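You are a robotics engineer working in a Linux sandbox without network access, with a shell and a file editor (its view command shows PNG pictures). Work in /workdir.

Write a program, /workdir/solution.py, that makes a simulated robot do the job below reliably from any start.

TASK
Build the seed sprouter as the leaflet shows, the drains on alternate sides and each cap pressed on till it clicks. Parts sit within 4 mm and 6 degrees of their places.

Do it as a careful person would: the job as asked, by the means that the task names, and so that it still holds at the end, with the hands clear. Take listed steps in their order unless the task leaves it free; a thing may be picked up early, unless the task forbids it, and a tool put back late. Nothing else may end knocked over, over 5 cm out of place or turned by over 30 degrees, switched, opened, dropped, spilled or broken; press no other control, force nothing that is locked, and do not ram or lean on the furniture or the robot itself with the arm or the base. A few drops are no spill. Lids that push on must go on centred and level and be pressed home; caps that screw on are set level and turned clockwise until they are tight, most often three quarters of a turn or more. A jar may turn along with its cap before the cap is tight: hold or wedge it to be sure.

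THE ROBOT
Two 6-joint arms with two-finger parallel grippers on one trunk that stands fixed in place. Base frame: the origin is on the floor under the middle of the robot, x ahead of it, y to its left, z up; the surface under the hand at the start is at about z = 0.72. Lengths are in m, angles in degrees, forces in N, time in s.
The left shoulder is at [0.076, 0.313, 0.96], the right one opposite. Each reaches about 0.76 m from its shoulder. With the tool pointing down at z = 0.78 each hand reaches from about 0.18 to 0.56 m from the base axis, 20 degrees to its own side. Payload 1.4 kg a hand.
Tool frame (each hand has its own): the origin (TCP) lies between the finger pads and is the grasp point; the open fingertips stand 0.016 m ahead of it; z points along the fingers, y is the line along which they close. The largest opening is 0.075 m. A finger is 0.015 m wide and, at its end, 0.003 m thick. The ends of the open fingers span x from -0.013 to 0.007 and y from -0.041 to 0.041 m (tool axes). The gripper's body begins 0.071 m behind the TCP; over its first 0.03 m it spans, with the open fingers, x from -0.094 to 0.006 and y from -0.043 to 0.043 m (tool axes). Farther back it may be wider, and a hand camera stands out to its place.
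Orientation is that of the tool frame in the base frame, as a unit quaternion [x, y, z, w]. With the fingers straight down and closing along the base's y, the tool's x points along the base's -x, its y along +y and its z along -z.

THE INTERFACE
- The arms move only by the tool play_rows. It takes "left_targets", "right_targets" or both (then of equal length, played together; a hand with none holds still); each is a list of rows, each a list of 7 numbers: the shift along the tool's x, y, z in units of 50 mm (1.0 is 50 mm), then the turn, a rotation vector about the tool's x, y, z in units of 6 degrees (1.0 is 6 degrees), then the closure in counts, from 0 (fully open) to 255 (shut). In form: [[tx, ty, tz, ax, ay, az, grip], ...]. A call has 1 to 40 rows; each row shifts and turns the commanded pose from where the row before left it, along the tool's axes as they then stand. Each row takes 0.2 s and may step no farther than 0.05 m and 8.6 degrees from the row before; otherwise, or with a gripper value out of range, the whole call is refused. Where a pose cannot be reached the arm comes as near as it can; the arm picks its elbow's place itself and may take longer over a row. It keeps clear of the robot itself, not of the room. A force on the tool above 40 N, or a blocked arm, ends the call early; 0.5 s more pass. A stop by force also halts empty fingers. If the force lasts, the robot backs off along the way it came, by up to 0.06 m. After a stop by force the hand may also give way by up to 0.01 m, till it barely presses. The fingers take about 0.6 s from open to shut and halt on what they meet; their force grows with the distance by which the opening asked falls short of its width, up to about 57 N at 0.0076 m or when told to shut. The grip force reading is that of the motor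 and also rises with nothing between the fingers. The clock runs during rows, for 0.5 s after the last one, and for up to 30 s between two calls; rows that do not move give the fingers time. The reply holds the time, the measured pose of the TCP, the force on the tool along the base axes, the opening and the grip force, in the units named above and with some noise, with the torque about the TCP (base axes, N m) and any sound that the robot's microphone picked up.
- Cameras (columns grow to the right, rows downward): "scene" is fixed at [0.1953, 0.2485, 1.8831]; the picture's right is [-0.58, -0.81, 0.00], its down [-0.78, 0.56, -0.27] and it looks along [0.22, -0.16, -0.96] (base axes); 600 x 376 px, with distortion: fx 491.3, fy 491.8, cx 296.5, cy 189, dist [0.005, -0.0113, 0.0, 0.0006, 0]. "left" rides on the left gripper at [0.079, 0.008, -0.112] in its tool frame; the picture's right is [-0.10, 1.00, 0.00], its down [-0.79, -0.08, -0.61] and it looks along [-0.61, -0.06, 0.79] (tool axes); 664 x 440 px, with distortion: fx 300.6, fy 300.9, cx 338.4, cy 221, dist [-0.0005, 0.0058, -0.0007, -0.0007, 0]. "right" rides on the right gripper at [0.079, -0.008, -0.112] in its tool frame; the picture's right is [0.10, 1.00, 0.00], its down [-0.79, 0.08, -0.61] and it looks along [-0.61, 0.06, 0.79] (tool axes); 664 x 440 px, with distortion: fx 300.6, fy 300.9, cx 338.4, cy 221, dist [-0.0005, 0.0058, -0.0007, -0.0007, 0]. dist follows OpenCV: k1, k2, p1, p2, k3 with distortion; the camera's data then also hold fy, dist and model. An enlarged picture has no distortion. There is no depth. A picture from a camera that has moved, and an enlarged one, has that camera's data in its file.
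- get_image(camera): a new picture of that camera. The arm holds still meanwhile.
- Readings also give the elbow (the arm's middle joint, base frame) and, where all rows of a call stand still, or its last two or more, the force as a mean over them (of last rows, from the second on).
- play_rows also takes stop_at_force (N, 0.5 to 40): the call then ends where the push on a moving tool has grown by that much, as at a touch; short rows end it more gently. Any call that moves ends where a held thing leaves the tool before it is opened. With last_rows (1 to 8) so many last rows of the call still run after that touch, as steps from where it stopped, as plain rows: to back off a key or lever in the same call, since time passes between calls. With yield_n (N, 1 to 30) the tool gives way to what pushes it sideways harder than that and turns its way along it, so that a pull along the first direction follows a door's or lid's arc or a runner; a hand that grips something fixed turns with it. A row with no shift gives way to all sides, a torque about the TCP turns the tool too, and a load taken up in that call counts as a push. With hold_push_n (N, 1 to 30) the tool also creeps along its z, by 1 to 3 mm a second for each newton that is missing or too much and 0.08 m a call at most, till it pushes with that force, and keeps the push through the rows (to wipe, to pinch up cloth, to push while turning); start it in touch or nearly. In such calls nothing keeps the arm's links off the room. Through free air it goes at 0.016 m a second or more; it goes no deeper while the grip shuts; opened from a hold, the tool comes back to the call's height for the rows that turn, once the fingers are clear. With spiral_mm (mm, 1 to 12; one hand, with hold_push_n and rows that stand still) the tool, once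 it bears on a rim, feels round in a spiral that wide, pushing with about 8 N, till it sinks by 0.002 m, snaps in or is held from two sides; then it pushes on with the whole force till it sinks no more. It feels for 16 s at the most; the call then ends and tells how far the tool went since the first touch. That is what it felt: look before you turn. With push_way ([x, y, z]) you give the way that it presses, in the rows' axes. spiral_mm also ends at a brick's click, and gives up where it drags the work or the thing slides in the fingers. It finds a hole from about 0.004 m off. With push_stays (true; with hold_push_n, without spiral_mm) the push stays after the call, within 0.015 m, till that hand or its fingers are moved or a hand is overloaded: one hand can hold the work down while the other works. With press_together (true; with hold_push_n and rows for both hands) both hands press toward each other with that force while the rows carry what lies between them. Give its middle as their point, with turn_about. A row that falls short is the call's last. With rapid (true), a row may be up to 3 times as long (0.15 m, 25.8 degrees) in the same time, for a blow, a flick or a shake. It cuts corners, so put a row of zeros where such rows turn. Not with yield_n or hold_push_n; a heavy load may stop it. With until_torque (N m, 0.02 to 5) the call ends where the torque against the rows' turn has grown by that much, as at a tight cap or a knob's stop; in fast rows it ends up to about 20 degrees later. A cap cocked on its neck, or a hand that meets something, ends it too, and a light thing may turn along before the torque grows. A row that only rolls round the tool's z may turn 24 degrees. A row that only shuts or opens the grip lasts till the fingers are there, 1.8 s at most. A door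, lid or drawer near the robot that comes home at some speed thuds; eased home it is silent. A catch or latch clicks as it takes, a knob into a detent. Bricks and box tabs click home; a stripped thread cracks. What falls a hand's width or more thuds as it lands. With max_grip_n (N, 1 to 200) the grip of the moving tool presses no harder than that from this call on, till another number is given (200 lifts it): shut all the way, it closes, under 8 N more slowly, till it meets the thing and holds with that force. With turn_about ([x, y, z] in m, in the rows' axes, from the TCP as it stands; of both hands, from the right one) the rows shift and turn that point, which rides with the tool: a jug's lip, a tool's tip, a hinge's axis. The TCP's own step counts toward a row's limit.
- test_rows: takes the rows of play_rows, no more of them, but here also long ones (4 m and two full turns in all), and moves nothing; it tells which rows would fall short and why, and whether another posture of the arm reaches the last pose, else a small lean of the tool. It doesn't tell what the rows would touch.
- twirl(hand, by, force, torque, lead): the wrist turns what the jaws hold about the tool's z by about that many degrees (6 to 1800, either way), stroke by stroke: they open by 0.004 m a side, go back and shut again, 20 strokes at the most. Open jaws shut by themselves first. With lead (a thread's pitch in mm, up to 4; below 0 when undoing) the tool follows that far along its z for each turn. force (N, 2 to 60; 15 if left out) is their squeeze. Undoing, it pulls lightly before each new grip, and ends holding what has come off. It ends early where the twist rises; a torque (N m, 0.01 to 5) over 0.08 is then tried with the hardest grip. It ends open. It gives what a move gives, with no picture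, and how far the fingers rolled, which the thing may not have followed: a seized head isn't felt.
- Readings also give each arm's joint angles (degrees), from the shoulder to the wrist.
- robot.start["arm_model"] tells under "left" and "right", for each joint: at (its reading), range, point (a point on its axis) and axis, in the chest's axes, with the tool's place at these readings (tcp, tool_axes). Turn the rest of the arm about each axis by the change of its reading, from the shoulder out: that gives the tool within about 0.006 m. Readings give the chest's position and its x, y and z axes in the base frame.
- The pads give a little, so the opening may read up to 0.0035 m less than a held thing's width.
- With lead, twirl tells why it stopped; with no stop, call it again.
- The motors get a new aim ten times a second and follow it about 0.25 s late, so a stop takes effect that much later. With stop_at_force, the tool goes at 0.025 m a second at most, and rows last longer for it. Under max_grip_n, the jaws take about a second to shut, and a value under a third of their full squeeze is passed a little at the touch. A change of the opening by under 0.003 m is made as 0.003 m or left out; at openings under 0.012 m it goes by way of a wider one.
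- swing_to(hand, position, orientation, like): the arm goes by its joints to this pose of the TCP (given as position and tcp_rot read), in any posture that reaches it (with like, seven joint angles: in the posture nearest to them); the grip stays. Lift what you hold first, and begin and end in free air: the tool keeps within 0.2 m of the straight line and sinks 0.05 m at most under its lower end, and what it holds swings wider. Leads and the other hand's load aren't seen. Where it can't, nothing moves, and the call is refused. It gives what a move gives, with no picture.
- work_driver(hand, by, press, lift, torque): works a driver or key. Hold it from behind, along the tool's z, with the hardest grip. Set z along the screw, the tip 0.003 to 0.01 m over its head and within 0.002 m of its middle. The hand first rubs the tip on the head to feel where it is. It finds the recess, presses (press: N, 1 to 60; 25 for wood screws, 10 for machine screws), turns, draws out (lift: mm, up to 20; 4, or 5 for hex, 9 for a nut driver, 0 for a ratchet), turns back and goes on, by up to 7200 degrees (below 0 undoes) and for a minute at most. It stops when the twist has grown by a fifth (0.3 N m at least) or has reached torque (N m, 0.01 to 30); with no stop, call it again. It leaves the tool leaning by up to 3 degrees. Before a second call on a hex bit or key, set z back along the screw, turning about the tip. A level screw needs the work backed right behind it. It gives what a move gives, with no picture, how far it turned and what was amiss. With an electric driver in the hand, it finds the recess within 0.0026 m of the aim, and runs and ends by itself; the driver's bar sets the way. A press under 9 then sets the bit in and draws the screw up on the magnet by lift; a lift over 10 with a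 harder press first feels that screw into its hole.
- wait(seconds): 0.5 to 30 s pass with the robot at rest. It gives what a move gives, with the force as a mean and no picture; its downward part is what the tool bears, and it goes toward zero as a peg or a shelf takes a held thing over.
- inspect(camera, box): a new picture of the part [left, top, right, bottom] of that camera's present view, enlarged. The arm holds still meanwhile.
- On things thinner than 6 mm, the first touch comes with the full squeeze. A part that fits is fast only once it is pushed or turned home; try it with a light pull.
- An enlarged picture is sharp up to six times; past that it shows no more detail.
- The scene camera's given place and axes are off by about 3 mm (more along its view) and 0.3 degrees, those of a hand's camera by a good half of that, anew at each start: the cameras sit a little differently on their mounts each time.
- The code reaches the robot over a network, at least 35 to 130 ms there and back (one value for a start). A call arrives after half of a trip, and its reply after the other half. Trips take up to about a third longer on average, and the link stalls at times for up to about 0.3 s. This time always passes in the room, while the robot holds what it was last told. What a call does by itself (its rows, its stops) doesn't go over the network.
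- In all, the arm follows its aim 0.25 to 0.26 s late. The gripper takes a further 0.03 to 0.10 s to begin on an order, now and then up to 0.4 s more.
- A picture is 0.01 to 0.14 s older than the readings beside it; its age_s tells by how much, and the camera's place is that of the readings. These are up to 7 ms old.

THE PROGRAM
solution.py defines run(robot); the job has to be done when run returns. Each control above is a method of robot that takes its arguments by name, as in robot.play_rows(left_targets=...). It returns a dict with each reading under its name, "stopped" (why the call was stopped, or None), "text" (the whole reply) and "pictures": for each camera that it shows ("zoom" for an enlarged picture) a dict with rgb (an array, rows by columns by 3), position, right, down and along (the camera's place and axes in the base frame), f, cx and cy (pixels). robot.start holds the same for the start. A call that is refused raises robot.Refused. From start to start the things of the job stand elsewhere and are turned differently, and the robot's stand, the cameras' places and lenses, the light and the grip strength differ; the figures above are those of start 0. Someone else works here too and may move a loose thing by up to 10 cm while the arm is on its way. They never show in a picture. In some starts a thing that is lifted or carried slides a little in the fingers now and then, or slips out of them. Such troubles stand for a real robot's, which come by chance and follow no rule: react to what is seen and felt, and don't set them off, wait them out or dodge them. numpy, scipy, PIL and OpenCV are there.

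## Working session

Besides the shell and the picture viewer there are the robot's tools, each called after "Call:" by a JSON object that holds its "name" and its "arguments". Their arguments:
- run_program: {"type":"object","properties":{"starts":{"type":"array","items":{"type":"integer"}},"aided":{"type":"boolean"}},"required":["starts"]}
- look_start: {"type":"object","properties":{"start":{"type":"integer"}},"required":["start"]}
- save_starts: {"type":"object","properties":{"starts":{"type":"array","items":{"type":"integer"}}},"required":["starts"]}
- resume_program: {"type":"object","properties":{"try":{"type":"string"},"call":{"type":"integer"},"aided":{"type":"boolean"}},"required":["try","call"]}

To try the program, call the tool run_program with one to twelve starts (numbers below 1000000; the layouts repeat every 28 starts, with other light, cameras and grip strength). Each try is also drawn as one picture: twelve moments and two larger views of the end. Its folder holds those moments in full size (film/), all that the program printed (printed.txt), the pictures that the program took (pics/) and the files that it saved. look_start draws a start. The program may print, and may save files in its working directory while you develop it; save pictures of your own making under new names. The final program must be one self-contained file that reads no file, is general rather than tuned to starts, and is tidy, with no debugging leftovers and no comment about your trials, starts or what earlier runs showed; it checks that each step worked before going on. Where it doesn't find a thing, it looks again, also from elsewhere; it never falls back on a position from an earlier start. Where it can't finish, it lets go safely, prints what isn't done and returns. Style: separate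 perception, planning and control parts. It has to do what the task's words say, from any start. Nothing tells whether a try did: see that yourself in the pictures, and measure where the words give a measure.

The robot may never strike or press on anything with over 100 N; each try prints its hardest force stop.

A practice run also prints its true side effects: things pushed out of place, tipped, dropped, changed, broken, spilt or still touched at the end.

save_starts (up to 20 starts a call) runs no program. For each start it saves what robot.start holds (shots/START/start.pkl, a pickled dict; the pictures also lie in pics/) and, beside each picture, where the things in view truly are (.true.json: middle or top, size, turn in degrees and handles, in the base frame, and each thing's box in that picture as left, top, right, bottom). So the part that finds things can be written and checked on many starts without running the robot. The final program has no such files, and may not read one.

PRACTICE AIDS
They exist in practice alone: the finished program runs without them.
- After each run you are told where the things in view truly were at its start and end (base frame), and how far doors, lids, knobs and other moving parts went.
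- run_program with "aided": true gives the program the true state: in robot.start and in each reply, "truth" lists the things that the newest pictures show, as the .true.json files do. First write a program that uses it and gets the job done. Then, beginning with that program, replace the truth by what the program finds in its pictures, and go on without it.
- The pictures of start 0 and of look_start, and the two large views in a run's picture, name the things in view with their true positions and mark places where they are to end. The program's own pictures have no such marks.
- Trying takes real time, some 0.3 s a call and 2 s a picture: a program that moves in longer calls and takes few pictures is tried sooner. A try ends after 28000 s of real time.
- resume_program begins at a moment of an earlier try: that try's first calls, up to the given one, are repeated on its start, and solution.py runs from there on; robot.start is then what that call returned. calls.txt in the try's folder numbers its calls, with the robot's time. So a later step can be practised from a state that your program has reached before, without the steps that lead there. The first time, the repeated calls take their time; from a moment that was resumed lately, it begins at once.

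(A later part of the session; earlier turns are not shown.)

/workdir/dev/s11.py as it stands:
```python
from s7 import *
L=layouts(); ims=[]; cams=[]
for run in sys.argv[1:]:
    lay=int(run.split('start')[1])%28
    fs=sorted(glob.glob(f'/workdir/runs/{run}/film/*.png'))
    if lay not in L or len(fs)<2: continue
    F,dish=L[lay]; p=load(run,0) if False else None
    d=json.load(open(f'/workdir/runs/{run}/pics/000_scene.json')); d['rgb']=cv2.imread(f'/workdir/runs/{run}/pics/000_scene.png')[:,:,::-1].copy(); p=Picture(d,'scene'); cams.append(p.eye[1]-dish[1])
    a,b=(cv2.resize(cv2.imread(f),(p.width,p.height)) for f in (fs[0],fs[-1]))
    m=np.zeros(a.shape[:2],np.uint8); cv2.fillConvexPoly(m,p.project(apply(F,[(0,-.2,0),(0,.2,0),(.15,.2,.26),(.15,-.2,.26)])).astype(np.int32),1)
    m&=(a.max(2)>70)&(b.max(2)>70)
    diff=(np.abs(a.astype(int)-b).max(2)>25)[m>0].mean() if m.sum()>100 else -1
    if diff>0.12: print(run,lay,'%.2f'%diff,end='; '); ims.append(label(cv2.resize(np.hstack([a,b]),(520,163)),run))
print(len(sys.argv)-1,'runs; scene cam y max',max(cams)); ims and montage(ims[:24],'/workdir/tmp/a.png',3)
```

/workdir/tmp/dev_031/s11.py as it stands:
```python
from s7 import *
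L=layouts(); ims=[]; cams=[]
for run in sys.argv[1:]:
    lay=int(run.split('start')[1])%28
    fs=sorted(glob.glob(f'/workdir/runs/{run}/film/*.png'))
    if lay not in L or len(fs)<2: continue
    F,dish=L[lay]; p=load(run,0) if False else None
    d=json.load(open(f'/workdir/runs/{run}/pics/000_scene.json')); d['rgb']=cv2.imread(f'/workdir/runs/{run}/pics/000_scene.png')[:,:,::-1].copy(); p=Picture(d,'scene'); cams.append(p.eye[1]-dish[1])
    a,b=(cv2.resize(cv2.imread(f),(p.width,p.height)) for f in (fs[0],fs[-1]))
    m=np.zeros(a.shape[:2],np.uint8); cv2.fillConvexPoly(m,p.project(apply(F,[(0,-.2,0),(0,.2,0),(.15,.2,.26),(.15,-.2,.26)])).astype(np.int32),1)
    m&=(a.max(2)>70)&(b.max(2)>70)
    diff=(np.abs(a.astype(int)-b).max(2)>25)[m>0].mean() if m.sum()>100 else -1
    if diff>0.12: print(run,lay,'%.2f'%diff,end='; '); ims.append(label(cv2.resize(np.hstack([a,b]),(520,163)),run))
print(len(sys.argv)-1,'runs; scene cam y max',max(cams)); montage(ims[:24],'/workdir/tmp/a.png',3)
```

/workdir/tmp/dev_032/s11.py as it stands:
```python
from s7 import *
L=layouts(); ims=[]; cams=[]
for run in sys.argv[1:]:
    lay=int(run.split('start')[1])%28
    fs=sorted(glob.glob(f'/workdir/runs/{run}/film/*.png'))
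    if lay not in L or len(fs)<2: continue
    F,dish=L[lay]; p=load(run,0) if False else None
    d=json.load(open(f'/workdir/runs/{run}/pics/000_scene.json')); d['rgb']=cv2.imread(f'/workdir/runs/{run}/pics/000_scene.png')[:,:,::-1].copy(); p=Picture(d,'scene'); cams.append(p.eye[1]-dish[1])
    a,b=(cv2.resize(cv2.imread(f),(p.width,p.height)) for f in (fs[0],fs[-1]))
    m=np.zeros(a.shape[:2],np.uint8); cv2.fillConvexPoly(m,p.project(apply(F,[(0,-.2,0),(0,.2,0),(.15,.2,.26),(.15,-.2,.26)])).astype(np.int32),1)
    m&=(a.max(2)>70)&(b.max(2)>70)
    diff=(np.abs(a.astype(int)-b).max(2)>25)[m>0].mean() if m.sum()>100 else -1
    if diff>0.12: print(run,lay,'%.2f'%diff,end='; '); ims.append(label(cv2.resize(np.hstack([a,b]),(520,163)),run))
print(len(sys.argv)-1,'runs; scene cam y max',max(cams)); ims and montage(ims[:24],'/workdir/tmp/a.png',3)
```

Call:
{"name": "run_program", "arguments": {"starts": [220,248,155,148,109,117,38,39,85,86,87,91]}}

```text
start 220: the program ran to its end; ended at 882 s after 752 calls; force stops 0; side effects: none; picture: runs/034_start220/film.png
truly, at the start (base frame, m): green seed tray middle [0.544, 0.267, 0.741], turned -74.0 degrees; white tray divider middle [0.457, -0.2, 0.739], turned -99.0 degrees; green seed tray middle [0.338, 0.403, 0.741], turned -125.0 degrees; white tray divider middle [0.451, -0.24, 0.739], turned -99.0 degrees; green seed tray middle [0.317, 0.647, 0.741], turned 0.0 degrees; white tray divider middle [0.445, -0.279, 0.739], turned -99.0 degrees; blue water tray middle [0.452, -0.065, 0.741], turned 85.0 degrees; sprouter lid middle [0.683, -0.166, 0.74], turned -130.0 degrees; red siphon cap middle [0.714, 0.6, 0.73], turned 91.0 degrees; red siphon cap middle [0.584, 0.444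, 0.73], turned -30.0 degrees; red siphon cap middle [0.651, 0.243, 0.73], turned -88.0 degrees; red siphon cap middle [0.296, 0.158, 0.73], turned 8.0 degrees; yellow vent cap middle [0.508, 0.533, 0.728], turned -116.0 degrees; froth sieve middle [0.447, -0.4, 0.734], turned -90.0 degrees; juicer lid middle [0.472, -0.532, 0.768], turned 90.0 degrees; feed hopper middle [0.567, -0.4, 0.741], turned -90.0 degrees
truly, at the end (base frame, m): green seed tray middle [0.473, 0.1, 0.78], turned -90.0 degrees; green seed tray middle [0.474, 0.1, 0.815], turned 90.0 degrees; green seed tray middle [0.473, 0.1, 0.85], turned -90.0 degrees; blue water tray middle [0.473, 0.1, 0.885], turned 90.0 degrees; sprouter lid middle [0.473, 0.099, 0.919], turned -90.0 degrees; red siphon cap middle [0.473, 0.133, 0.885], turned 62.0 degrees; red siphon cap middle [0.474, 0.133, 0.815], turned -30.0 degrees; yellow vent cap middle [0.473, 0.099, 0.938], turned -177.0 degrees; froth sieve middle [0.447, -0.4, 0.734], turned -90.0 degrees; divider holder middle [0.451, -0.24, 0.728], turned -99.0 degrees; juicer lid middle [0.472, -0.532, 0.768], turned 90.0 degrees; feed hopper middle [0.567, -0.4, 0.741], turned -90.0 degrees; white drip dish middle [0.473, 0.1, 0.743], turned -90.0 degrees; grey pulp cup middle [0.452, -0.665, 0.767], turned -90.0 degrees
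The sprouter is built.

start 248: the program ran to its end; ended at 842 s after 728 calls; force stops 0; side effects: none; picture: runs/034_start248/film.png
truly, at the start (base frame, m): green seed tray middle [0.544, 0.267, 0.741], turned -73.0 degrees; white tray divider middle [0.457, -0.2, 0.739], turned -99.0 degrees; green seed tray middle [0.337, 0.403, 0.741], turned -125.0 degrees; white tray divider middle [0.451, -0.24, 0.739], turned -99.0 degrees; green seed tray middle [0.317, 0.647, 0.741], turned 0.0 degrees; white tray divider middle [0.446, -0.279, 0.739], turned -99.0 degrees; blue water tray middle [0.452, -0.064, 0.741], turned 85.0 degrees; sprouter lid middle [0.683, -0.166, 0.74], turned -130.0 degrees; red siphon cap middle [0.714, 0.6, 0.73], turned 91.0 degrees; red siphon cap middle [0.583, 0.444, 0.73], turned -30.0 degrees; red siphon cap middle [0.651, 0.244, 0.73], turned -88.0 degrees; red siphon cap middle [0.296, 0.158, 0.73], turned 8.0 degrees; yellow vent cap middle [0.507, 0.533, 0.728], turned -116.0 degrees; froth sieve middle [0.447, -0.4, 0.734], turned -90.0 degrees; juicer lid middle [0.472, -0.532, 0.768], turned 90.0 degrees; feed hopper middle [0.567, -0.4, 0.741], turned -90.0 degrees
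truly, at the end (base frame, m): green seed tray middle [0.473, 0.1, 0.78], turned -90.0 degrees; green seed tray middle [0.473, 0.101, 0.815], turned 90.0 degrees; green seed tray middle [0.474, 0.1, 0.85], turned -91.0 degrees; blue water tray middle [0.473, 0.1, 0.885], turned 89.0 degrees; sprouter lid middle [0.473, 0.101, 0.919], turned -91.0 degrees; red siphon cap middle [0.473, 0.134, 0.815], turned 60.0 degrees; yellow vent cap middle [0.473, 0.101, 0.938], turned -176.0 degrees; froth sieve middle [0.447, -0.4, 0.734], turned -90.0 degrees; divider holder middle [0.451, -0.24, 0.728], turned -99.0 degrees; juicer lid middle [0.472, -0.532, 0.768], turned 90.0 degrees; feed hopper middle [0.567, -0.4, 0.741], turned -90.0 degrees; white drip dish middle [0.472, 0.1, 0.743], turned -90.0 degrees; grey pulp cup middle [0.452, -0.665, 0.767], turned -90.0 degrees
The sprouter is built.

start 155: the program ran to its end; ended at 1031 s after 928 calls; force stops 0; side effects: none; picture: runs/034_start155/film.png
truly, at the start (base frame, m): green seed tray middle [0.436, 0.218, 0.741], turned -100.0 degrees; white tray divider middle [0.383, -0.278, 0.739], turned -60.0 degrees; green seed tray middle [0.472, 0.38, 0.741], turned -95.0 degrees; white tray divider middle [0.403, -0.313, 0.739], turned -60.0 degrees; green seed tray middle [0.492, 0.546, 0.741], turned -178.0 degrees; white tray divider middle [0.423, -0.347, 0.739], turned -60.0 degrees; blue water tray middle [0.365, -0.124, 0.741], turned 178.0 degrees; sprouter lid middle [0.677, -0.276, 0.74], turned -81.0 degrees; red siphon cap middle [0.663, 0.26, 0.73], turned 73.0 degrees; red siphon cap middle [0.654, 0.302, 0.73], turned 8.0 degrees; red siphon cap middle [0.69,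 0.173, 0.73], turned 18.0 degrees; red siphon cap middle [0.73, 0.544, 0.73], turned 114.0 degrees; yellow vent cap middle [0.586, 0.315, 0.728], turned 17.0 degrees; froth sieve middle [0.447, -0.45, 0.734], turned -90.0 degrees; divider holder middle [0.403, -0.313, 0.728], turned -60.0 degrees; juicer lid middle [0.472, -0.582, 0.768], turned 90.0 degrees
truly, at the end (base frame, m): green seed tray middle [0.474, 0.049, 0.78], turned -90.0 degrees; white tray divider middle [0.474, 0.05, 0.781], turned -90.0 degrees; green seed tray middle [0.475, 0.05, 0.85], turned -90.0 degrees; white tray divider middle [0.475, 0.049, 0.816], turned -90.0 degrees; green seed tray middle [0.475, 0.049, 0.815], turned 90.0 degrees; white tray divider middle [0.475, 0.05, 0.851], turned -90.0 degrees; blue water tray middle [0.475, 0.05, 0.885], turned 90.0 degrees; sprouter lid middle [0.475, 0.051, 0.919], turned 0.0 degrees; red siphon cap middle [0.474, 0.016, 0.78], turned -3.0 degrees; yellow vent cap middle [0.475, 0.051, 0.938], turned -14.0 degrees; divider holder middle [0.403, -0.313, 0.728], turned -60.0 degrees; froth sieve middle [0.447, -0.45, 0.734], turned -90.0 degrees; juicer lid middle [0.472, -0.582, 0.768], turned 90.0 degrees; feed hopper middle [0.567, -0.45, 0.741], turned -90.0 degrees; white drip dish middle [0.473, 0.05, 0.743], turned -90.0 degrees
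the siphon cap is not where it was
the siphon cap does not go in
the siphon cap does not go in
The sprouter is built.

start 148: the program ran to its end; ended at 832 s after 721 calls; force stops 0; side effects: none; picture: runs/034_start148/film.png
truly, at the start (base frame, m): green seed tray middle [0.432, 0.176, 0.741], turned -174.0 degrees; white tray divider middle [0.342, -0.242, 0.739], turned -111.0 degrees; green seed tray middle [0.408, 0.333, 0.741], turned -87.0 degrees; white tray divider middle [0.328, -0.279, 0.739], turned -111.0 degrees; green seed tray middle [0.341, 0.508, 0.741], turned 38.0 degrees; white tray divider middle [0.313, -0.316, 0.739], turned -111.0 degrees; blue water tray middle [0.495, -0.177, 0.741], turned 177.0 degrees; sprouter lid middle [0.613, -0.356, 0.74], turned 166.0 degrees; red siphon cap middle [0.542, 0.327, 0.73], turned -175.0 degrees; red siphon cap middle [0.758, 0.289, 0.73], turned -35.0 degrees; red siphon cap middle [0.599, 0.108, 0.73], turned 141.0 degrees; red siphon cap middle [0.598, 0.411, 0.73], turned -74.0 degrees; yellow vent cap middle [0.53, 0.377, 0.728], turned 44.0 degrees; white drip dish middle [0.422, 0.0, 0.743], turned -90.0 degrees; divider holder middle [0.328, -0.279, 0.728], turned -111.0 degrees; sprouter leaflet middle [0.755, -0.023, 0.853], turned -91.0 degrees
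truly, at the end (base frame, m): green seed tray middle [0.423, 0.0, 0.815], turned 89.0 degrees; green seed tray middle [0.423, 0.0, 0.78], turned -90.0 degrees; green seed tray middle [0.423, 0.001, 0.85], turned -91.0 degrees; blue water tray middle [0.423, 0.001, 0.885], turned 89.0 degrees; sprouter lid middle [0.423, 0.001, 0.919], turned 179.0 degrees; red siphon cap middle [0.424, 0.034, 0.885], turned -17.0 degrees; red siphon cap middle [0.423, -0.032, 0.85], turned -164.0 degrees; yellow vent cap middle [0.423, 0.001, 0.938], turned -16.0 degrees; divider holder middle [0.327, -0.28, 0.728], turned -112.0 degrees; froth sieve middle [0.397, -0.5, 0.734], turned -90.0 degrees; feed hopper middle [0.517, -0.5, 0.741], turned -90.0 degrees; juicer lid middle [0.422, -0.632, 0.768], turned 90.0 degrees; white drip dish middle [0.422, 0.0, 0.743], turned -90.0 degrees
The sprouter is built.

start 109: the program ran to its end; ended at 947 s after 757 calls; force stops 0; side effects: none; picture: runs/034_start109/film.png
truly, at the start (base frame, m): green seed tray middle [0.533, 0.239, 0.741], turned -177.0 degrees; white tray divider middle [0.434, -0.217, 0.739], turned -101.0 degrees; green seed tray middle [0.473, 0.412, 0.741], turned 3.0 degrees; white tray divider middle [0.426, -0.257, 0.739], turned -101.0 degrees; green seed tray middle [0.469, 0.586, 0.741], turned -147.0 degrees; white tray divider middle [0.418, -0.296, 0.739], turned -101.0 degrees; blue water tray middle [0.471, -0.105, 0.741], turned -85.0 degrees; sprouter lid middle [0.657, -0.193, 0.74], turned -97.0 degrees; red siphon cap middle [0.728, 0.479, 0.73], turned 51.0 degrees; red siphon cap middle [0.577, -0.011, 0.73], turned -82.0 degrees; red siphon cap middle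 [0.726, 0.532, 0.73], turned 159.0 degrees; red siphon cap middle [0.623, 0.566, 0.73], turned 158.0 degrees; yellow vent cap middle [0.651, 0.048, 0.728], turned -93.0 degrees; divider holder middle [0.426, -0.257, 0.728], turned -101.0 degrees; white drip dish middle [0.472, 0.05, 0.743], turned -90.0 degrees; froth sieve middle [0.447, -0.45, 0.734], turned -90.0 degrees
truly, at the end (base frame, m): green seed tray middle [0.473, 0.048, 0.85], turned -89.0 degrees; white tray divider middle [0.473, 0.049, 0.851], turned -89.0 degrees; green seed tray middle [0.473, 0.048, 0.78], turned -89.0 degrees; white tray divider middle [0.473, 0.048, 0.816], turned -89.0 degrees; green seed tray middle [0.474, 0.048, 0.815], turned 91.0 degrees; white tray divider middle [0.473, 0.048, 0.781], turned -89.0 degrees; blue water tray middle [0.473, 0.048, 0.885], turned 91.0 degrees; sprouter lid middle [0.473, 0.049, 0.919], turned -89.0 degrees; red siphon cap middle [0.473, 0.015, 0.78], turned -53.0 degrees; yellow vent cap middle [0.473, 0.049, 0.938], turned -47.0 degrees; divider holder middle [0.426, -0.255, 0.728], turned -102.0 degrees; froth sieve middle [0.447, -0.45, 0.734], turned -90.0 degrees; juicer lid middle [0.472, -0.582, 0.768], turned 90.0 degrees; feed hopper middle [0.567, -0.45, 0.741], turned -90.0 degrees; white drip dish middle [0.472, 0.049, 0.743], turned -89.0 degrees
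The sprouter is built.

start 117: the program ran to its end; ended at 928 s after 787 calls; force stops 0; side effects: none; picture: runs/034_start117/film.png
truly, at the start (base frame, m): green seed tray middle [0.453, 0.259, 0.741], turned -89.0 degrees; white tray divider middle [0.44, -0.227, 0.739], turned -94.0 degrees; green seed tray middle [0.34, 0.449, 0.741], turned 97.0 degrees; white tray divider middle [0.437, -0.267, 0.739], turned -94.0 degrees; green seed tray middle [0.333, 0.618, 0.741], turned -11.0 degrees; white tray divider middle [0.434, -0.307, 0.739], turned -94.0 degrees; blue water tray middle [0.432, -0.068, 0.741], turned -93.0 degrees; sprouter lid middle [0.793, -0.199, 0.74], turned -21.0 degrees; red siphon cap middle [0.694, 0.508, 0.73], turned 6.0 degrees; red siphon cap middle [0.465, 0.489, 0.73], turned 83.0 degrees; red siphon cap middle [0.467, 0.435, 0.73], turned 23.0 degrees; red siphon cap middle [0.685, 0.47, 0.73], turned -107.0 degrees; yellow vent cap middle [0.615, 0.177, 0.728], turned -56.0 degrees; white drip dish middle [0.472, 0.1, 0.743], turned -90.0 degrees; divider holder middle [0.437, -0.267, 0.728], turned -94.0 degrees; froth sieve middle [0.447, -0.4, 0.734], turned -90.0 degrees
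truly, at the end (base frame, m): green seed tray middle [0.472, 0.096, 0.78], turned -87.0 degrees; green seed tray middle [0.473, 0.096, 0.815], turned 93.0 degrees; green seed tray middle [0.473, 0.096, 0.85], turned -87.0 degrees; blue water tray middle [0.474, 0.097, 0.885], turned 93.0 degrees; sprouter lid middle [0.473, 0.097, 0.919], turned 3.0 degrees; red siphon cap middle [0.472, 0.13, 0.885], turned -4.0 degrees; red siphon cap middle [0.471, 0.129, 0.815], turned -18.0 degrees; red siphon cap middle [0.474, 0.063, 0.78], turned -79.0 degrees; yellow vent cap middle [0.473, 0.097, 0.938], turned -22.0 degrees; froth sieve middle [0.447, -0.4, 0.734], turned -90.0 degrees; divider holder middle [0.437, -0.268, 0.728], turned -94.0 degrees; juicer lid middle [0.472, -0.532, 0.768], turned 90.0 degrees; feed hopper middle [0.567, -0.4, 0.741], turned -90.0 degrees; white drip dish middle [0.471, 0.097, 0.743], turned -87.0 degrees; grey pulp cup middle [0.452, -0.665, 0.767], turned -90.0 degrees
the siphon cap does not go in
The sprouter is built.

start 38: the program ran to its end; ended at 837 s after 685 calls; force stops 0; side effects: none; picture: runs/034_start38/film.png
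truly, at the start (base frame, m): green seed tray middle [0.44, 0.16, 0.741], turned -84.0 degrees; white tray divider middle [0.352, -0.358, 0.739], turned -112.0 degrees; green seed tray middle [0.603, 0.35, 0.741], turned 51.0 degrees; white tray divider middle [0.337, -0.395, 0.739], turned -112.0 degrees; green seed tray middle [0.304, 0.418, 0.741], turned 129.0 degrees; white tray divider middle [0.322, -0.432, 0.739], turned -112.0 degrees; blue water tray middle [0.633, -0.37, 0.741], turned -73.0 degrees; sprouter lid middle [0.59, -0.122, 0.74], turned -21.0 degrees; red siphon cap middle [0.654, 0.184, 0.73], turned 163.0 degrees; red siphon cap middle [0.299, -0.072, 0.73], turned -19.0 degrees; red siphon cap middle [0.481, 0.049, 0.73], turned -21.0 degrees; red siphon cap middle [0.225, -0.022, 0.73], turned -69.0 degrees; yellow vent cap middle [0.576, 0.098, 0.728], turned -112.0 degrees; white drip dish middle [0.422, -0.05, 0.743], turned -90.0 degrees; divider holder middle [0.337, -0.395, 0.728], turned -112.0 degrees; froth sieve middle [0.397, -0.55, 0.734], turned -90.0 degrees
truly, at the end (base frame, m): green seed tray middle [0.423, -0.05, 0.78], turned -90.0 degrees; white tray divider middle [0.424, -0.05, 0.816], turned -90.0 degrees; green seed tray middle [0.423, -0.05, 0.815], turned 90.0 degrees; white tray divider middle [0.422, -0.05, 0.781], turned -90.0 degrees; green seed tray middle [0.423, -0.049, 0.85], turned -90.0 degrees; white tray divider middle [0.424, -0.049, 0.851], turned -90.0 degrees; blue water tray middle [0.423, -0.049, 0.885], turned 90.0 degrees; sprouter lid middle [0.423, -0.048, 0.919], turned 0.0 degrees; red siphon cap middle [0.423, -0.017, 0.815], turned 102.0 degrees; red siphon cap middle [0.423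, -0.082, 0.85], turned -64.0 degrees; red siphon cap middle [0.423, -0.016, 0.885], turned 84.0 degrees; yellow vent cap middle [0.423, -0.048, 0.938], turned -143.0 degrees; divider holder middle [0.337, -0.397, 0.728], turned -113.0 degrees; froth sieve middle [0.397, -0.55, 0.734], turned -90.0 degrees; feed hopper middle [0.517, -0.55, 0.741], turned -90.0 degrees; white drip dish middle [0.422, -0.05, 0.743], turned -90.0 degrees
The sprouter is built.

start 39: the program ran to its end; ended at 862 s after 737 calls; force stops 0; side effects: none; picture: runs/034_start39/film.png
truly, at the start (base frame, m): green seed tray middle [0.269, 0.142, 0.741], turned -91.0 degrees; white tray divider middle [0.394, -0.266, 0.739], turned -118.0 degrees; green seed tray middle [0.372, 0.33, 0.741], turned -168.0 degrees; white tray divider middle [0.376, -0.301, 0.739], turned -118.0 degrees; green seed tray middle [0.416, 0.563, 0.741], turned 159.0 degrees; white tray divider middle [0.357, -0.336, 0.739], turned -118.0 degrees; blue water tray middle [0.374, -0.12, 0.741], turned 178.0 degrees; sprouter lid middle [0.628, -0.217, 0.74], turned 0.0 degrees; red siphon cap middle [0.661, 0.248, 0.73], turned -54.0 degrees; red siphon cap middle [0.505, 0.436, 0.73], turned -143.0 degrees; red siphon cap middle [0.545, 0.142, 0.73], turned 151.0 degrees; red siphon cap middle [0.588, 0.4, 0.73], turned -123.0 degrees; yellow vent cap middle [0.538, 0.389, 0.728], turned 87.0 degrees; white drip dish middle [0.422, 0.05, 0.743], turned -90.0 degrees; divider holder middle [0.376, -0.301, 0.728], turned -118.0 degrees
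truly, at the end (base frame, m): green seed tray middle [0.424, 0.049, 0.85], turned -90.0 degrees; white tray divider middle [0.424, 0.05, 0.851], turned -90.0 degrees; green seed tray middle [0.423, 0.049, 0.78], turned -90.0 degrees; white tray divider middle [0.425, 0.05, 0.816], turned -90.0 degrees; green seed tray middle [0.424, 0.05, 0.815], turned 90.0 degrees; white tray divider middle [0.422, 0.049, 0.781], turned -90.0 degrees; blue water tray middle [0.423, 0.049, 0.885], turned 90.0 degrees; sprouter lid middle [0.423, 0.049, 0.919], turned 0.0 degrees; red siphon cap middle [0.423, 0.082, 0.885], turned -53.0 degrees; red siphon cap middle [0.423, 0.016, 0.78], turned 91.0 degrees; yellow vent cap middle [0.423, 0.049, 0.938], turned 42.0 degrees; divider holder middle [0.376, -0.301, 0.728], turned -118.0 degrees; froth sieve middle [0.397, -0.45, 0.734], turned -90.0 degrees; feed hopper middle [0.517, -0.45, 0.741], turned -90.0 degrees; juicer lid middle [0.422, -0.582, 0.768], turned 90.0 degrees; white drip dish middle [0.422, 0.05, 0.743], turned -90.0 degrees
The sprouter is built.

start 85: the program ran to its end; ended at 806 s after 665 calls; force stops 0; side effects: none; picture: runs/034_start85/film.png
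truly, at the start (base frame, m): green seed tray middle [0.34, 0.209, 0.741], turned -88.0 degrees; white tray divider middle [0.328, -0.253, 0.739], turned -96.0 degrees; green seed tray middle [0.427, 0.372, 0.741], turned -90.0 degrees; white tray divider middle [0.324, -0.293, 0.739], turned -96.0 degrees; green seed tray middle [0.322, 0.552, 0.741], turned 109.0 degrees; white tray divider middle [0.32, -0.333, 0.739], turned -96.0 degrees; blue water tray middle [0.375, -0.123, 0.741], turned -88.0 degrees; sprouter lid middle [0.694, -0.201, 0.74], turned -90.0 degrees; red siphon cap middle [0.657, 0.492, 0.73], turned -124.0 degrees; red siphon cap middle [0.6, 0.165, 0.73], turned -166.0 degrees; red siphon cap middle [0.231, 0.318, 0.73], turned 65.0 degrees; red siphon cap middle [0.542, 0.129, 0.73], turned -76.0 degrees; yellow vent cap middle [0.531, 0.412, 0.728], turned 95.0 degrees; white drip dish middle [0.422, 0.05, 0.743], turned -90.0 degrees; divider holder middle [0.324, -0.293, 0.728], turned -96.0 degrees
truly, at the end (base frame, m): green seed tray middle [0.422, 0.049, 0.78], turned -90.0 degrees; green seed tray middle [0.423, 0.05, 0.85], turned -90.0 degrees; green seed tray middle [0.423, 0.05, 0.815], turned 90.0 degrees; white tray divider middle [0.423, 0.05, 0.851], turned -90.0 degrees; blue water tray middle [0.422, 0.05, 0.885], turned 90.0 degrees; sprouter lid middle [0.423, 0.051, 0.919], turned -90.0 degrees; red siphon cap middle [0.423, 0.017, 0.85], turned -46.0 degrees; yellow vent cap middle [0.423, 0.051, 0.938], turned 50.0 degrees; divider holder middle [0.324, -0.293, 0.728], turned -96.0 degrees; froth sieve middle [0.397, -0.45, 0.734], turned -90.0 degrees; feed hopper middle [0.517, -0.45, 0.741], turned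 -90.0 degrees; juicer lid middle [0.422, -0.582, 0.768], turned 90.0 degrees; white drip dish middle [0.422, 0.05, 0.743], turned -90.0 degrees
the water tray is not where it was
The sprouter is built.

start 86: the program ran to its end; ended at 793 s after 706 calls; force stops 0; side effects: none; picture: runs/034_start86/film.png
truly, at the start (base frame, m): green seed tray middle [0.524, 0.18, 0.741], turned 178.0 degrees; white tray divider middle [0.501, -0.272, 0.739], turned -81.0 degrees; green seed tray middle [0.331, 0.285, 0.741], turned -57.0 degrees; white tray divider middle [0.507, -0.311, 0.739], turned -81.0 degrees; green seed tray middle [0.414, 0.521, 0.741], turned -71.0 degrees; white tray divider middle [0.514, -0.351, 0.739], turned -81.0 degrees; blue water tray middle [0.57, -0.062, 0.741], turned 1.0 degrees; sprouter lid middle [0.319, -0.184, 0.74], turned 155.0 degrees; red siphon cap middle [0.521, 0.401, 0.73], turned 29.0 degrees; red siphon cap middle [0.469, 0.314, 0.73], turned 118.0 degrees; red siphon cap middle [0.494, 0.356, 0.73], turned 17.0 degrees; red siphon cap middle [0.645, 0.205, 0.73], turned -82.0 degrees; yellow vent cap middle [0.672, 0.369, 0.728], turned 132.0 degrees; white drip dish middle [0.422, 0.0, 0.743], turned -90.0 degrees; divider holder middle [0.507, -0.311, 0.728], turned -81.0 degrees
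truly, at the end (base frame, m): green seed tray middle [0.423, -0.002, 0.815], turned 90.0 degrees; white tray divider middle [0.422, -0.001, 0.781], turned -90.0 degrees; green seed tray middle [0.422, -0.001, 0.78], turned -90.0 degrees; white tray divider middle [0.424, -0.002, 0.816], turned -90.0 degrees; green seed tray middle [0.423, -0.002, 0.85], turned -90.0 degrees; white tray divider middle [0.424, -0.001, 0.851], turned -90.0 degrees; blue water tray middle [0.422, -0.001, 0.885], turned 90.0 degrees; sprouter lid middle [0.422, -0.001, 0.919], turned -180.0 degrees; red siphon cap middle [0.422, 0.032, 0.885], turned -155.0 degrees; yellow vent cap middle [0.422, -0.001, 0.938], turned 72.0 degrees; froth sieve middle [0.397, -0.5, 0.734], turned -90.0 degrees; divider holder middle [0.507, -0.313, 0.728], turned -81.0 degrees; feed hopper middle [0.517, -0.5, 0.741], turned -90.0 degrees; juicer lid middle [0.422, -0.632, 0.768], turned 90.0 degrees; white drip dish middle [0.422, 0.0, 0.743], turned -90.0 degrees
The sprouter is built.

start 87: the program ran to its end; ended at 929 s after 748 calls; force stops 0; side effects: none; picture: runs/034_start87/film.png
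truly, at the start (base frame, m): green seed tray middle [0.641, 0.058, 0.741], turned -169.0 degrees; white tray divider middle [0.435, -0.195, 0.739], turned -123.0 degrees; green seed tray middle [0.5, 0.377, 0.741], turned 60.0 degrees; white tray divider middle [0.414, -0.229, 0.739], turned -123.0 degrees; green seed tray middle [0.601, 0.563, 0.741], turned -110.0 degrees; white tray divider middle [0.392, -0.263, 0.739], turned -123.0 degrees; blue water tray middle [0.455, -0.056, 0.741], turned -95.0 degrees; sprouter lid middle [0.594, -0.233, 0.74], turned -92.0 degrees; red siphon cap middle [0.516, 0.23, 0.73], turned 78.0 degrees; red siphon cap middle [0.628, 0.424, 0.73], turned 5.0 degrees; red siphon cap middle [0.565, 0.202, 0.73], turned -65.0 degrees; red siphon cap middle [0.257, 0.161, 0.73], turned -61.0 degrees; yellow vent cap middle [0.645, 0.294, 0.728], turned 78.0 degrees; divider holder middle [0.414, -0.229, 0.728], turned -123.0 degrees; white drip dish middle [0.472, 0.1, 0.743], turned -90.0 degrees; froth sieve middle [0.447, -0.4, 0.734], turned -90.0 degrees
truly, at the end (base frame, m): green seed tray middle [0.475, 0.101, 0.85], turned -90.0 degrees; green seed tray middle [0.474, 0.101, 0.815], turned 90.0 degrees; green seed tray middle [0.473, 0.1, 0.78], turned -90.0 degrees; blue water tray middle [0.475, 0.101, 0.885], turned 90.0 degrees; sprouter lid middle [0.474, 0.101, 0.919], turned -90.0 degrees; red siphon cap middle [0.475, 0.068, 0.85], turned -41.0 degrees; yellow vent cap middle [0.474, 0.101, 0.938], turned 48.0 degrees; froth sieve middle [0.447, -0.4, 0.734], turned -90.0 degrees; divider holder middle [0.416, -0.225, 0.728], turned -122.0 degrees; juicer lid middle [0.472, -0.532, 0.768], turned 90.0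 degrees; feed hopper middle [0.567, -0.4, 0.741], turned -90.0 degrees; white drip dish middle [0.472, 0.1, 0.743], turned -90.0 degrees; grey pulp cup middle [0.452, -0.665, 0.767], turned -90.0 degrees
the vent cap has been moved
the seed tray is not where it was
The sprouter is built.

start 91: the program ran to its end; ended at 820 s after 677 calls; force stops 0; side effects: none; picture: runs/034_start91/film.png
truly, at the start (base frame, m): green seed tray middle [0.434, 0.28, 0.741], turned -10.0 degrees; white tray divider middle [0.476, -0.194, 0.739], turned -89.0 degrees; green seed tray middle [0.497, 0.446, 0.741], turned -1.0 degrees; white tray divider middle [0.476, -0.234, 0.739], turned -89.0 degrees; green seed tray middle [0.412, 0.629, 0.741], turned -130.0 degrees; white tray divider middle [0.477, -0.274, 0.739], turned -89.0 degrees; blue water tray middle [0.434, -0.074, 0.741], turned -84.0 degrees; sprouter lid middle [0.734, -0.194, 0.74], turned -60.0 degrees; red siphon cap middle [0.598, 0.36, 0.73], turned -17.0 degrees; red siphon cap middle [0.648, 0.147, 0.73], turned -9.0 degrees; red siphon cap middle [0.582, 0.24, 0.73], turned 113.0 degrees; red siphon cap middle [0.54, 0.249, 0.73], turned -127.0 degrees; yellow vent cap middle [0.711, 0.417, 0.728], turned 161.0 degrees; white drip dish middle [0.472, 0.1, 0.743], turned -90.0 degrees; divider holder middle [0.476, -0.234, 0.728], turned -89.0 degrees; froth sieve middle [0.447, -0.4, 0.734], turned -90.0 degrees
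truly, at the end (base frame, m): green seed tray middle [0.475, 0.098, 0.85], turned -90.0 degrees; green seed tray middle [0.473, 0.099, 0.78], turned -90.0 degrees; green seed tray middle [0.474, 0.099, 0.815], turned 90.0 degrees; blue water tray middle [0.474, 0.099, 0.885], turned 90.0 degrees; sprouter lid middle [0.473, 0.1, 0.919], turned 0.0 degrees; red siphon cap middle [0.474, 0.132, 0.815], turned -17.0 degrees; red siphon cap middle [0.475, 0.065, 0.85], turned 5.0 degrees; red siphon cap middle [0.474, 0.132, 0.885], turned -168.0 degrees; yellow vent cap middle [0.473, 0.1, 0.938], turned 117.0 degrees; froth sieve middle [0.447, -0.4, 0.734], turned -90.0 degrees; divider holder middle [0.477, -0.236, 0.728], turned -89.0 degrees; juicer lid middle [0.472, -0.532, 0.768], turned 90.0 degrees; feed hopper middle [0.567, -0.4, 0.741], turned -90.0 degrees; white drip dish middle [0.472, 0.1, 0.743], turned -90.0 degrees; grey pulp cup middle [0.452, -0.665, 0.767], turned -90.0 degrees
the siphon cap is not where it was
The sprouter is built.
```

```bash
cd /workdir; for s in 220 248 155 148 109 117 38 39 85 86 87 91; do echo "== $s: clicks $(grep -c 'PRESSED clicked True' runs/034_start$s/trace.txt) noclick $(grep -c 'PRESSED clicked False' runs/034_start$s/trace.txt)"; grep -E "DRAG|MISHAP|FORGET|SET DOWN|END stack|MAKE ROOM" runs/034_start$s/trace.txt | cut -c1-170; done
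```

```text
== 220: clicks 5 noclick 0
  64   55.7 DRAG siphon cap (716,599,-0.0 y-0.0 t0.0) left lean 66 cost 6.6 to (671,599,-0.0 y-0.0 t0.0)
  91   87.6 FORGET siphon cap (678,601,-0.1 y-0.0 t0.0)
 186  201.2 DRAG siphon cap (680,603,0.0 y-0.0 t0.0) left lean 54 cost 4.1 to (640,583,0.0 y-0.0 t0.0)
 218  235.8 FORGET siphon cap (639,582,-0.2 y-0.0 t0.1)
 752  881.8 END stack seed(-0.2,-0.2) seed(0.0,0.7) seed(1.2,-0.2) wate(-0.1,0.6) lid(0.9,-0.6)
== 248: clicks 5 noclick 0
  61   50.1 DRAG siphon cap (715,600,-0.0 y-0.0 t0.0) left lean 66 cost 6.5 to (670,600,-0.0 y-0.0 t0.0)
  77   75.0 FORGET siphon cap (713,600,-0.0 y-0.0 t0.0)
 114  114.4 DRAG siphon cap (716,602,0.0 y-0.0 t0.0) left lean 66 cost 6.9 to (671,603,0.0 y-0.0 t0.0)
 139  144.7 FORGET siphon cap (685,595,-0.0 y-0.0 t0.0)
 192  213.2 SET DOWN siphon cap (440,240,0.0 y-30.0 t0.0)
 728  842.0 END stack seed(0.0,-0.1) seed(0.8,0.9) seed(0.7,-0.1) wate(0.7,0.4) lid(0.4,0.7)
== 155: clicks 5 noclick 0
  83   57.6 DRAG siphon cap (732,541,-0.0 y-0.0 t0.0) left lean 62 cost 6.0 to (700,509,-0.0 y-0.0 t0.0)
  85   70.6 FORGET siphon cap (732,541,-0.0 y-0.0 t0.0)
  85   70.6 MISHAP the siphon cap is not where it was
  87   70.6 DRAG siphon cap (735,547,0.0 y0.0 t0.0) left lean 66 cost 7.6 to (703,516,0.0 y0.0 t0.0)
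 116   95.8 FORGET siphon cap (704,515,-0.3 y0.0 t0.0)
 282  280.6 MISHAP the siphon cap does not go in
 351  355.1 MISHAP the siphon cap does not go in
 928 1030.5 END stack seed(0.5,-0.8) seed(-0.6,2.1) seed(0.5,-0.7) wate(1.0,-0.2) lid(0.5,0.1)
== 148: clicks 5 noclick 0
  62   53.6 DRAG siphon cap (760,289,-0.0 y-0.0 t0.0) left lean 62 cost 4.6 to (715,290,-0.0 y-0.0 t0.0)
  93   86.1 FORGET siphon cap (713,291,-0.1 y-0.0 t0.0)
 721  831.5 END stack seed(-0.6,-0.8) seed(0.1,-1.0) seed(1.0,-0.6) wate(0.5,0.1) lid(-0.1,0.4)
== 109: clicks 5 noclick 0
  75   74.5 SET DOWN vent cap (420,180,0.0 y-15.0 t0.0)
 102  109.1 SET DOWN siphon cap (360,-140,0.0 y15.0 t0.0)
 555  694.5 SET DOWN water tray (300,-100,0.0 y45.0 t0.0)
 757  947.3 END stack seed(-0.4,-0.4) seed(0.6,-0.4) seed(1.3,0.1) wate(0.1,-0.1) lid(0.7,-0.1)
== 117: clicks 5 noclick 0
  76   55.4 DRAG lid (793,-201,0.0 y69.0 t0.0) right lean 38 cost 2.6 to (748,-207,0.0 y69.0 t0.0)
  86   81.8 FORGET lid (770,-203,0.0 y69.1 t0.0)
 526  603.2 MISHAP the siphon cap does not go in
 596  689.3 SET DOWN water tray (380,-100,0.0 y0.0 t0.0)
 787  927.8 END stack seed(-0.1,0.1) seed(0.3,0.3) seed(-1.2,-3.9) wate(2.0,-2.0) lid(1.0,-0.7)
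== 38: clicks 5 noclick 0
 170  187.7 SET DOWN siphon cap (420,180,0.0 y75.0 t0.0)
 685  836.9 END stack seed(0.5,-0.2) seed(0.2,-0.8) seed(0.5,-0.0) wate(0.5,0.1) lid(-0.2,0.3)
== 39: clicks 5 noclick 0
 737  862.4 END stack seed(-0.6,-0.6) seed(-0.4,0.4) seed(0.7,-0.1) wate(0.7,-0.7) lid(0.2,-0.7)
== 85: clicks 5 noclick 0
 487  585.9 FORGET water tray (375,-122,0.1 y-87.9 t0.0)
 487  585.9 MISHAP the water tray is not where it was
 665  805.8 END stack seed(0.2,-0.4) seed(0.1,0.1) seed(-0.4,-0.4) wate(-0.0,0.9) lid(0.9,0.3)
== 86: clicks 5 noclick 0
 706  793.0 END stack seed(-0.4,-0.1) seed(-0.5,-0.6) seed(1.3,-0.4) wate(1.1,-1.0) lid(-0.6,-0.2)
== 87: clicks 5 noclick 0
  64   59.6 FORGET vent cap (643,297,-0.0 y0.0 t0.0)
  64   59.6 MISHAP the vent cap has been moved
  68   59.6 FORGET seed tray (498,378,0.0 y59.8 t0.0)
  68   59.6 MISHAP the seed tray is not where it was
 373  443.0 SET DOWN seed tray (280,0,0.0 y-90.0 t0.0)
 553  677.7 SET DOWN water tray (300,-100,0.0 y45.0 t0.0)
 748  929.1 END stack seed(-0.1,-1.1) seed(-0.2,-0.6) seed(1.0,0.7) wate(1.3,-0.8) lid(0.6,-0.3)
== 91: clicks 5 noclick 0
 307  354.6 FORGET siphon cap (582,240,-0.0 y0.0 t0.0)
 307  354.6 MISHAP the siphon cap is not where it was
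 495  585.8 SET DOWN water tray (360,-80,0.0 y0.0 t0.0)
 677  819.6 END stack seed(-0.3,0.3) seed(0.2,0.5) seed(0.5,0.2) wate(0.7,-0.1) lid(0.7,0.3)
```

```bash
cd /workdir/dev && R=$(for s in 220 248 155 148 109 117 38 39 85 86 87 91; do echo 034_start$s; done); timeout 280 python3 s7.py $R 2>&1 | tail -14; timeout 250 python3 s11.py $R 2>&1 | tail -14
```

```text
034_start220 24 wall 25(407l)
034_start248 24 wall 23(396l)
034_start155 15 
034_start148 8 crock 30(63l)
034_start109 25 leaflet 36(72l)
034_start117 5 
034_start38 10 
034_start39 11 leaflet 24(558l)
034_start85 1 wall 32(1l)
034_start86 2 
034_start87 3 sieve 38(663r)
034_start91 7 
12 runs; scene cam y max 0.343639723623277
```

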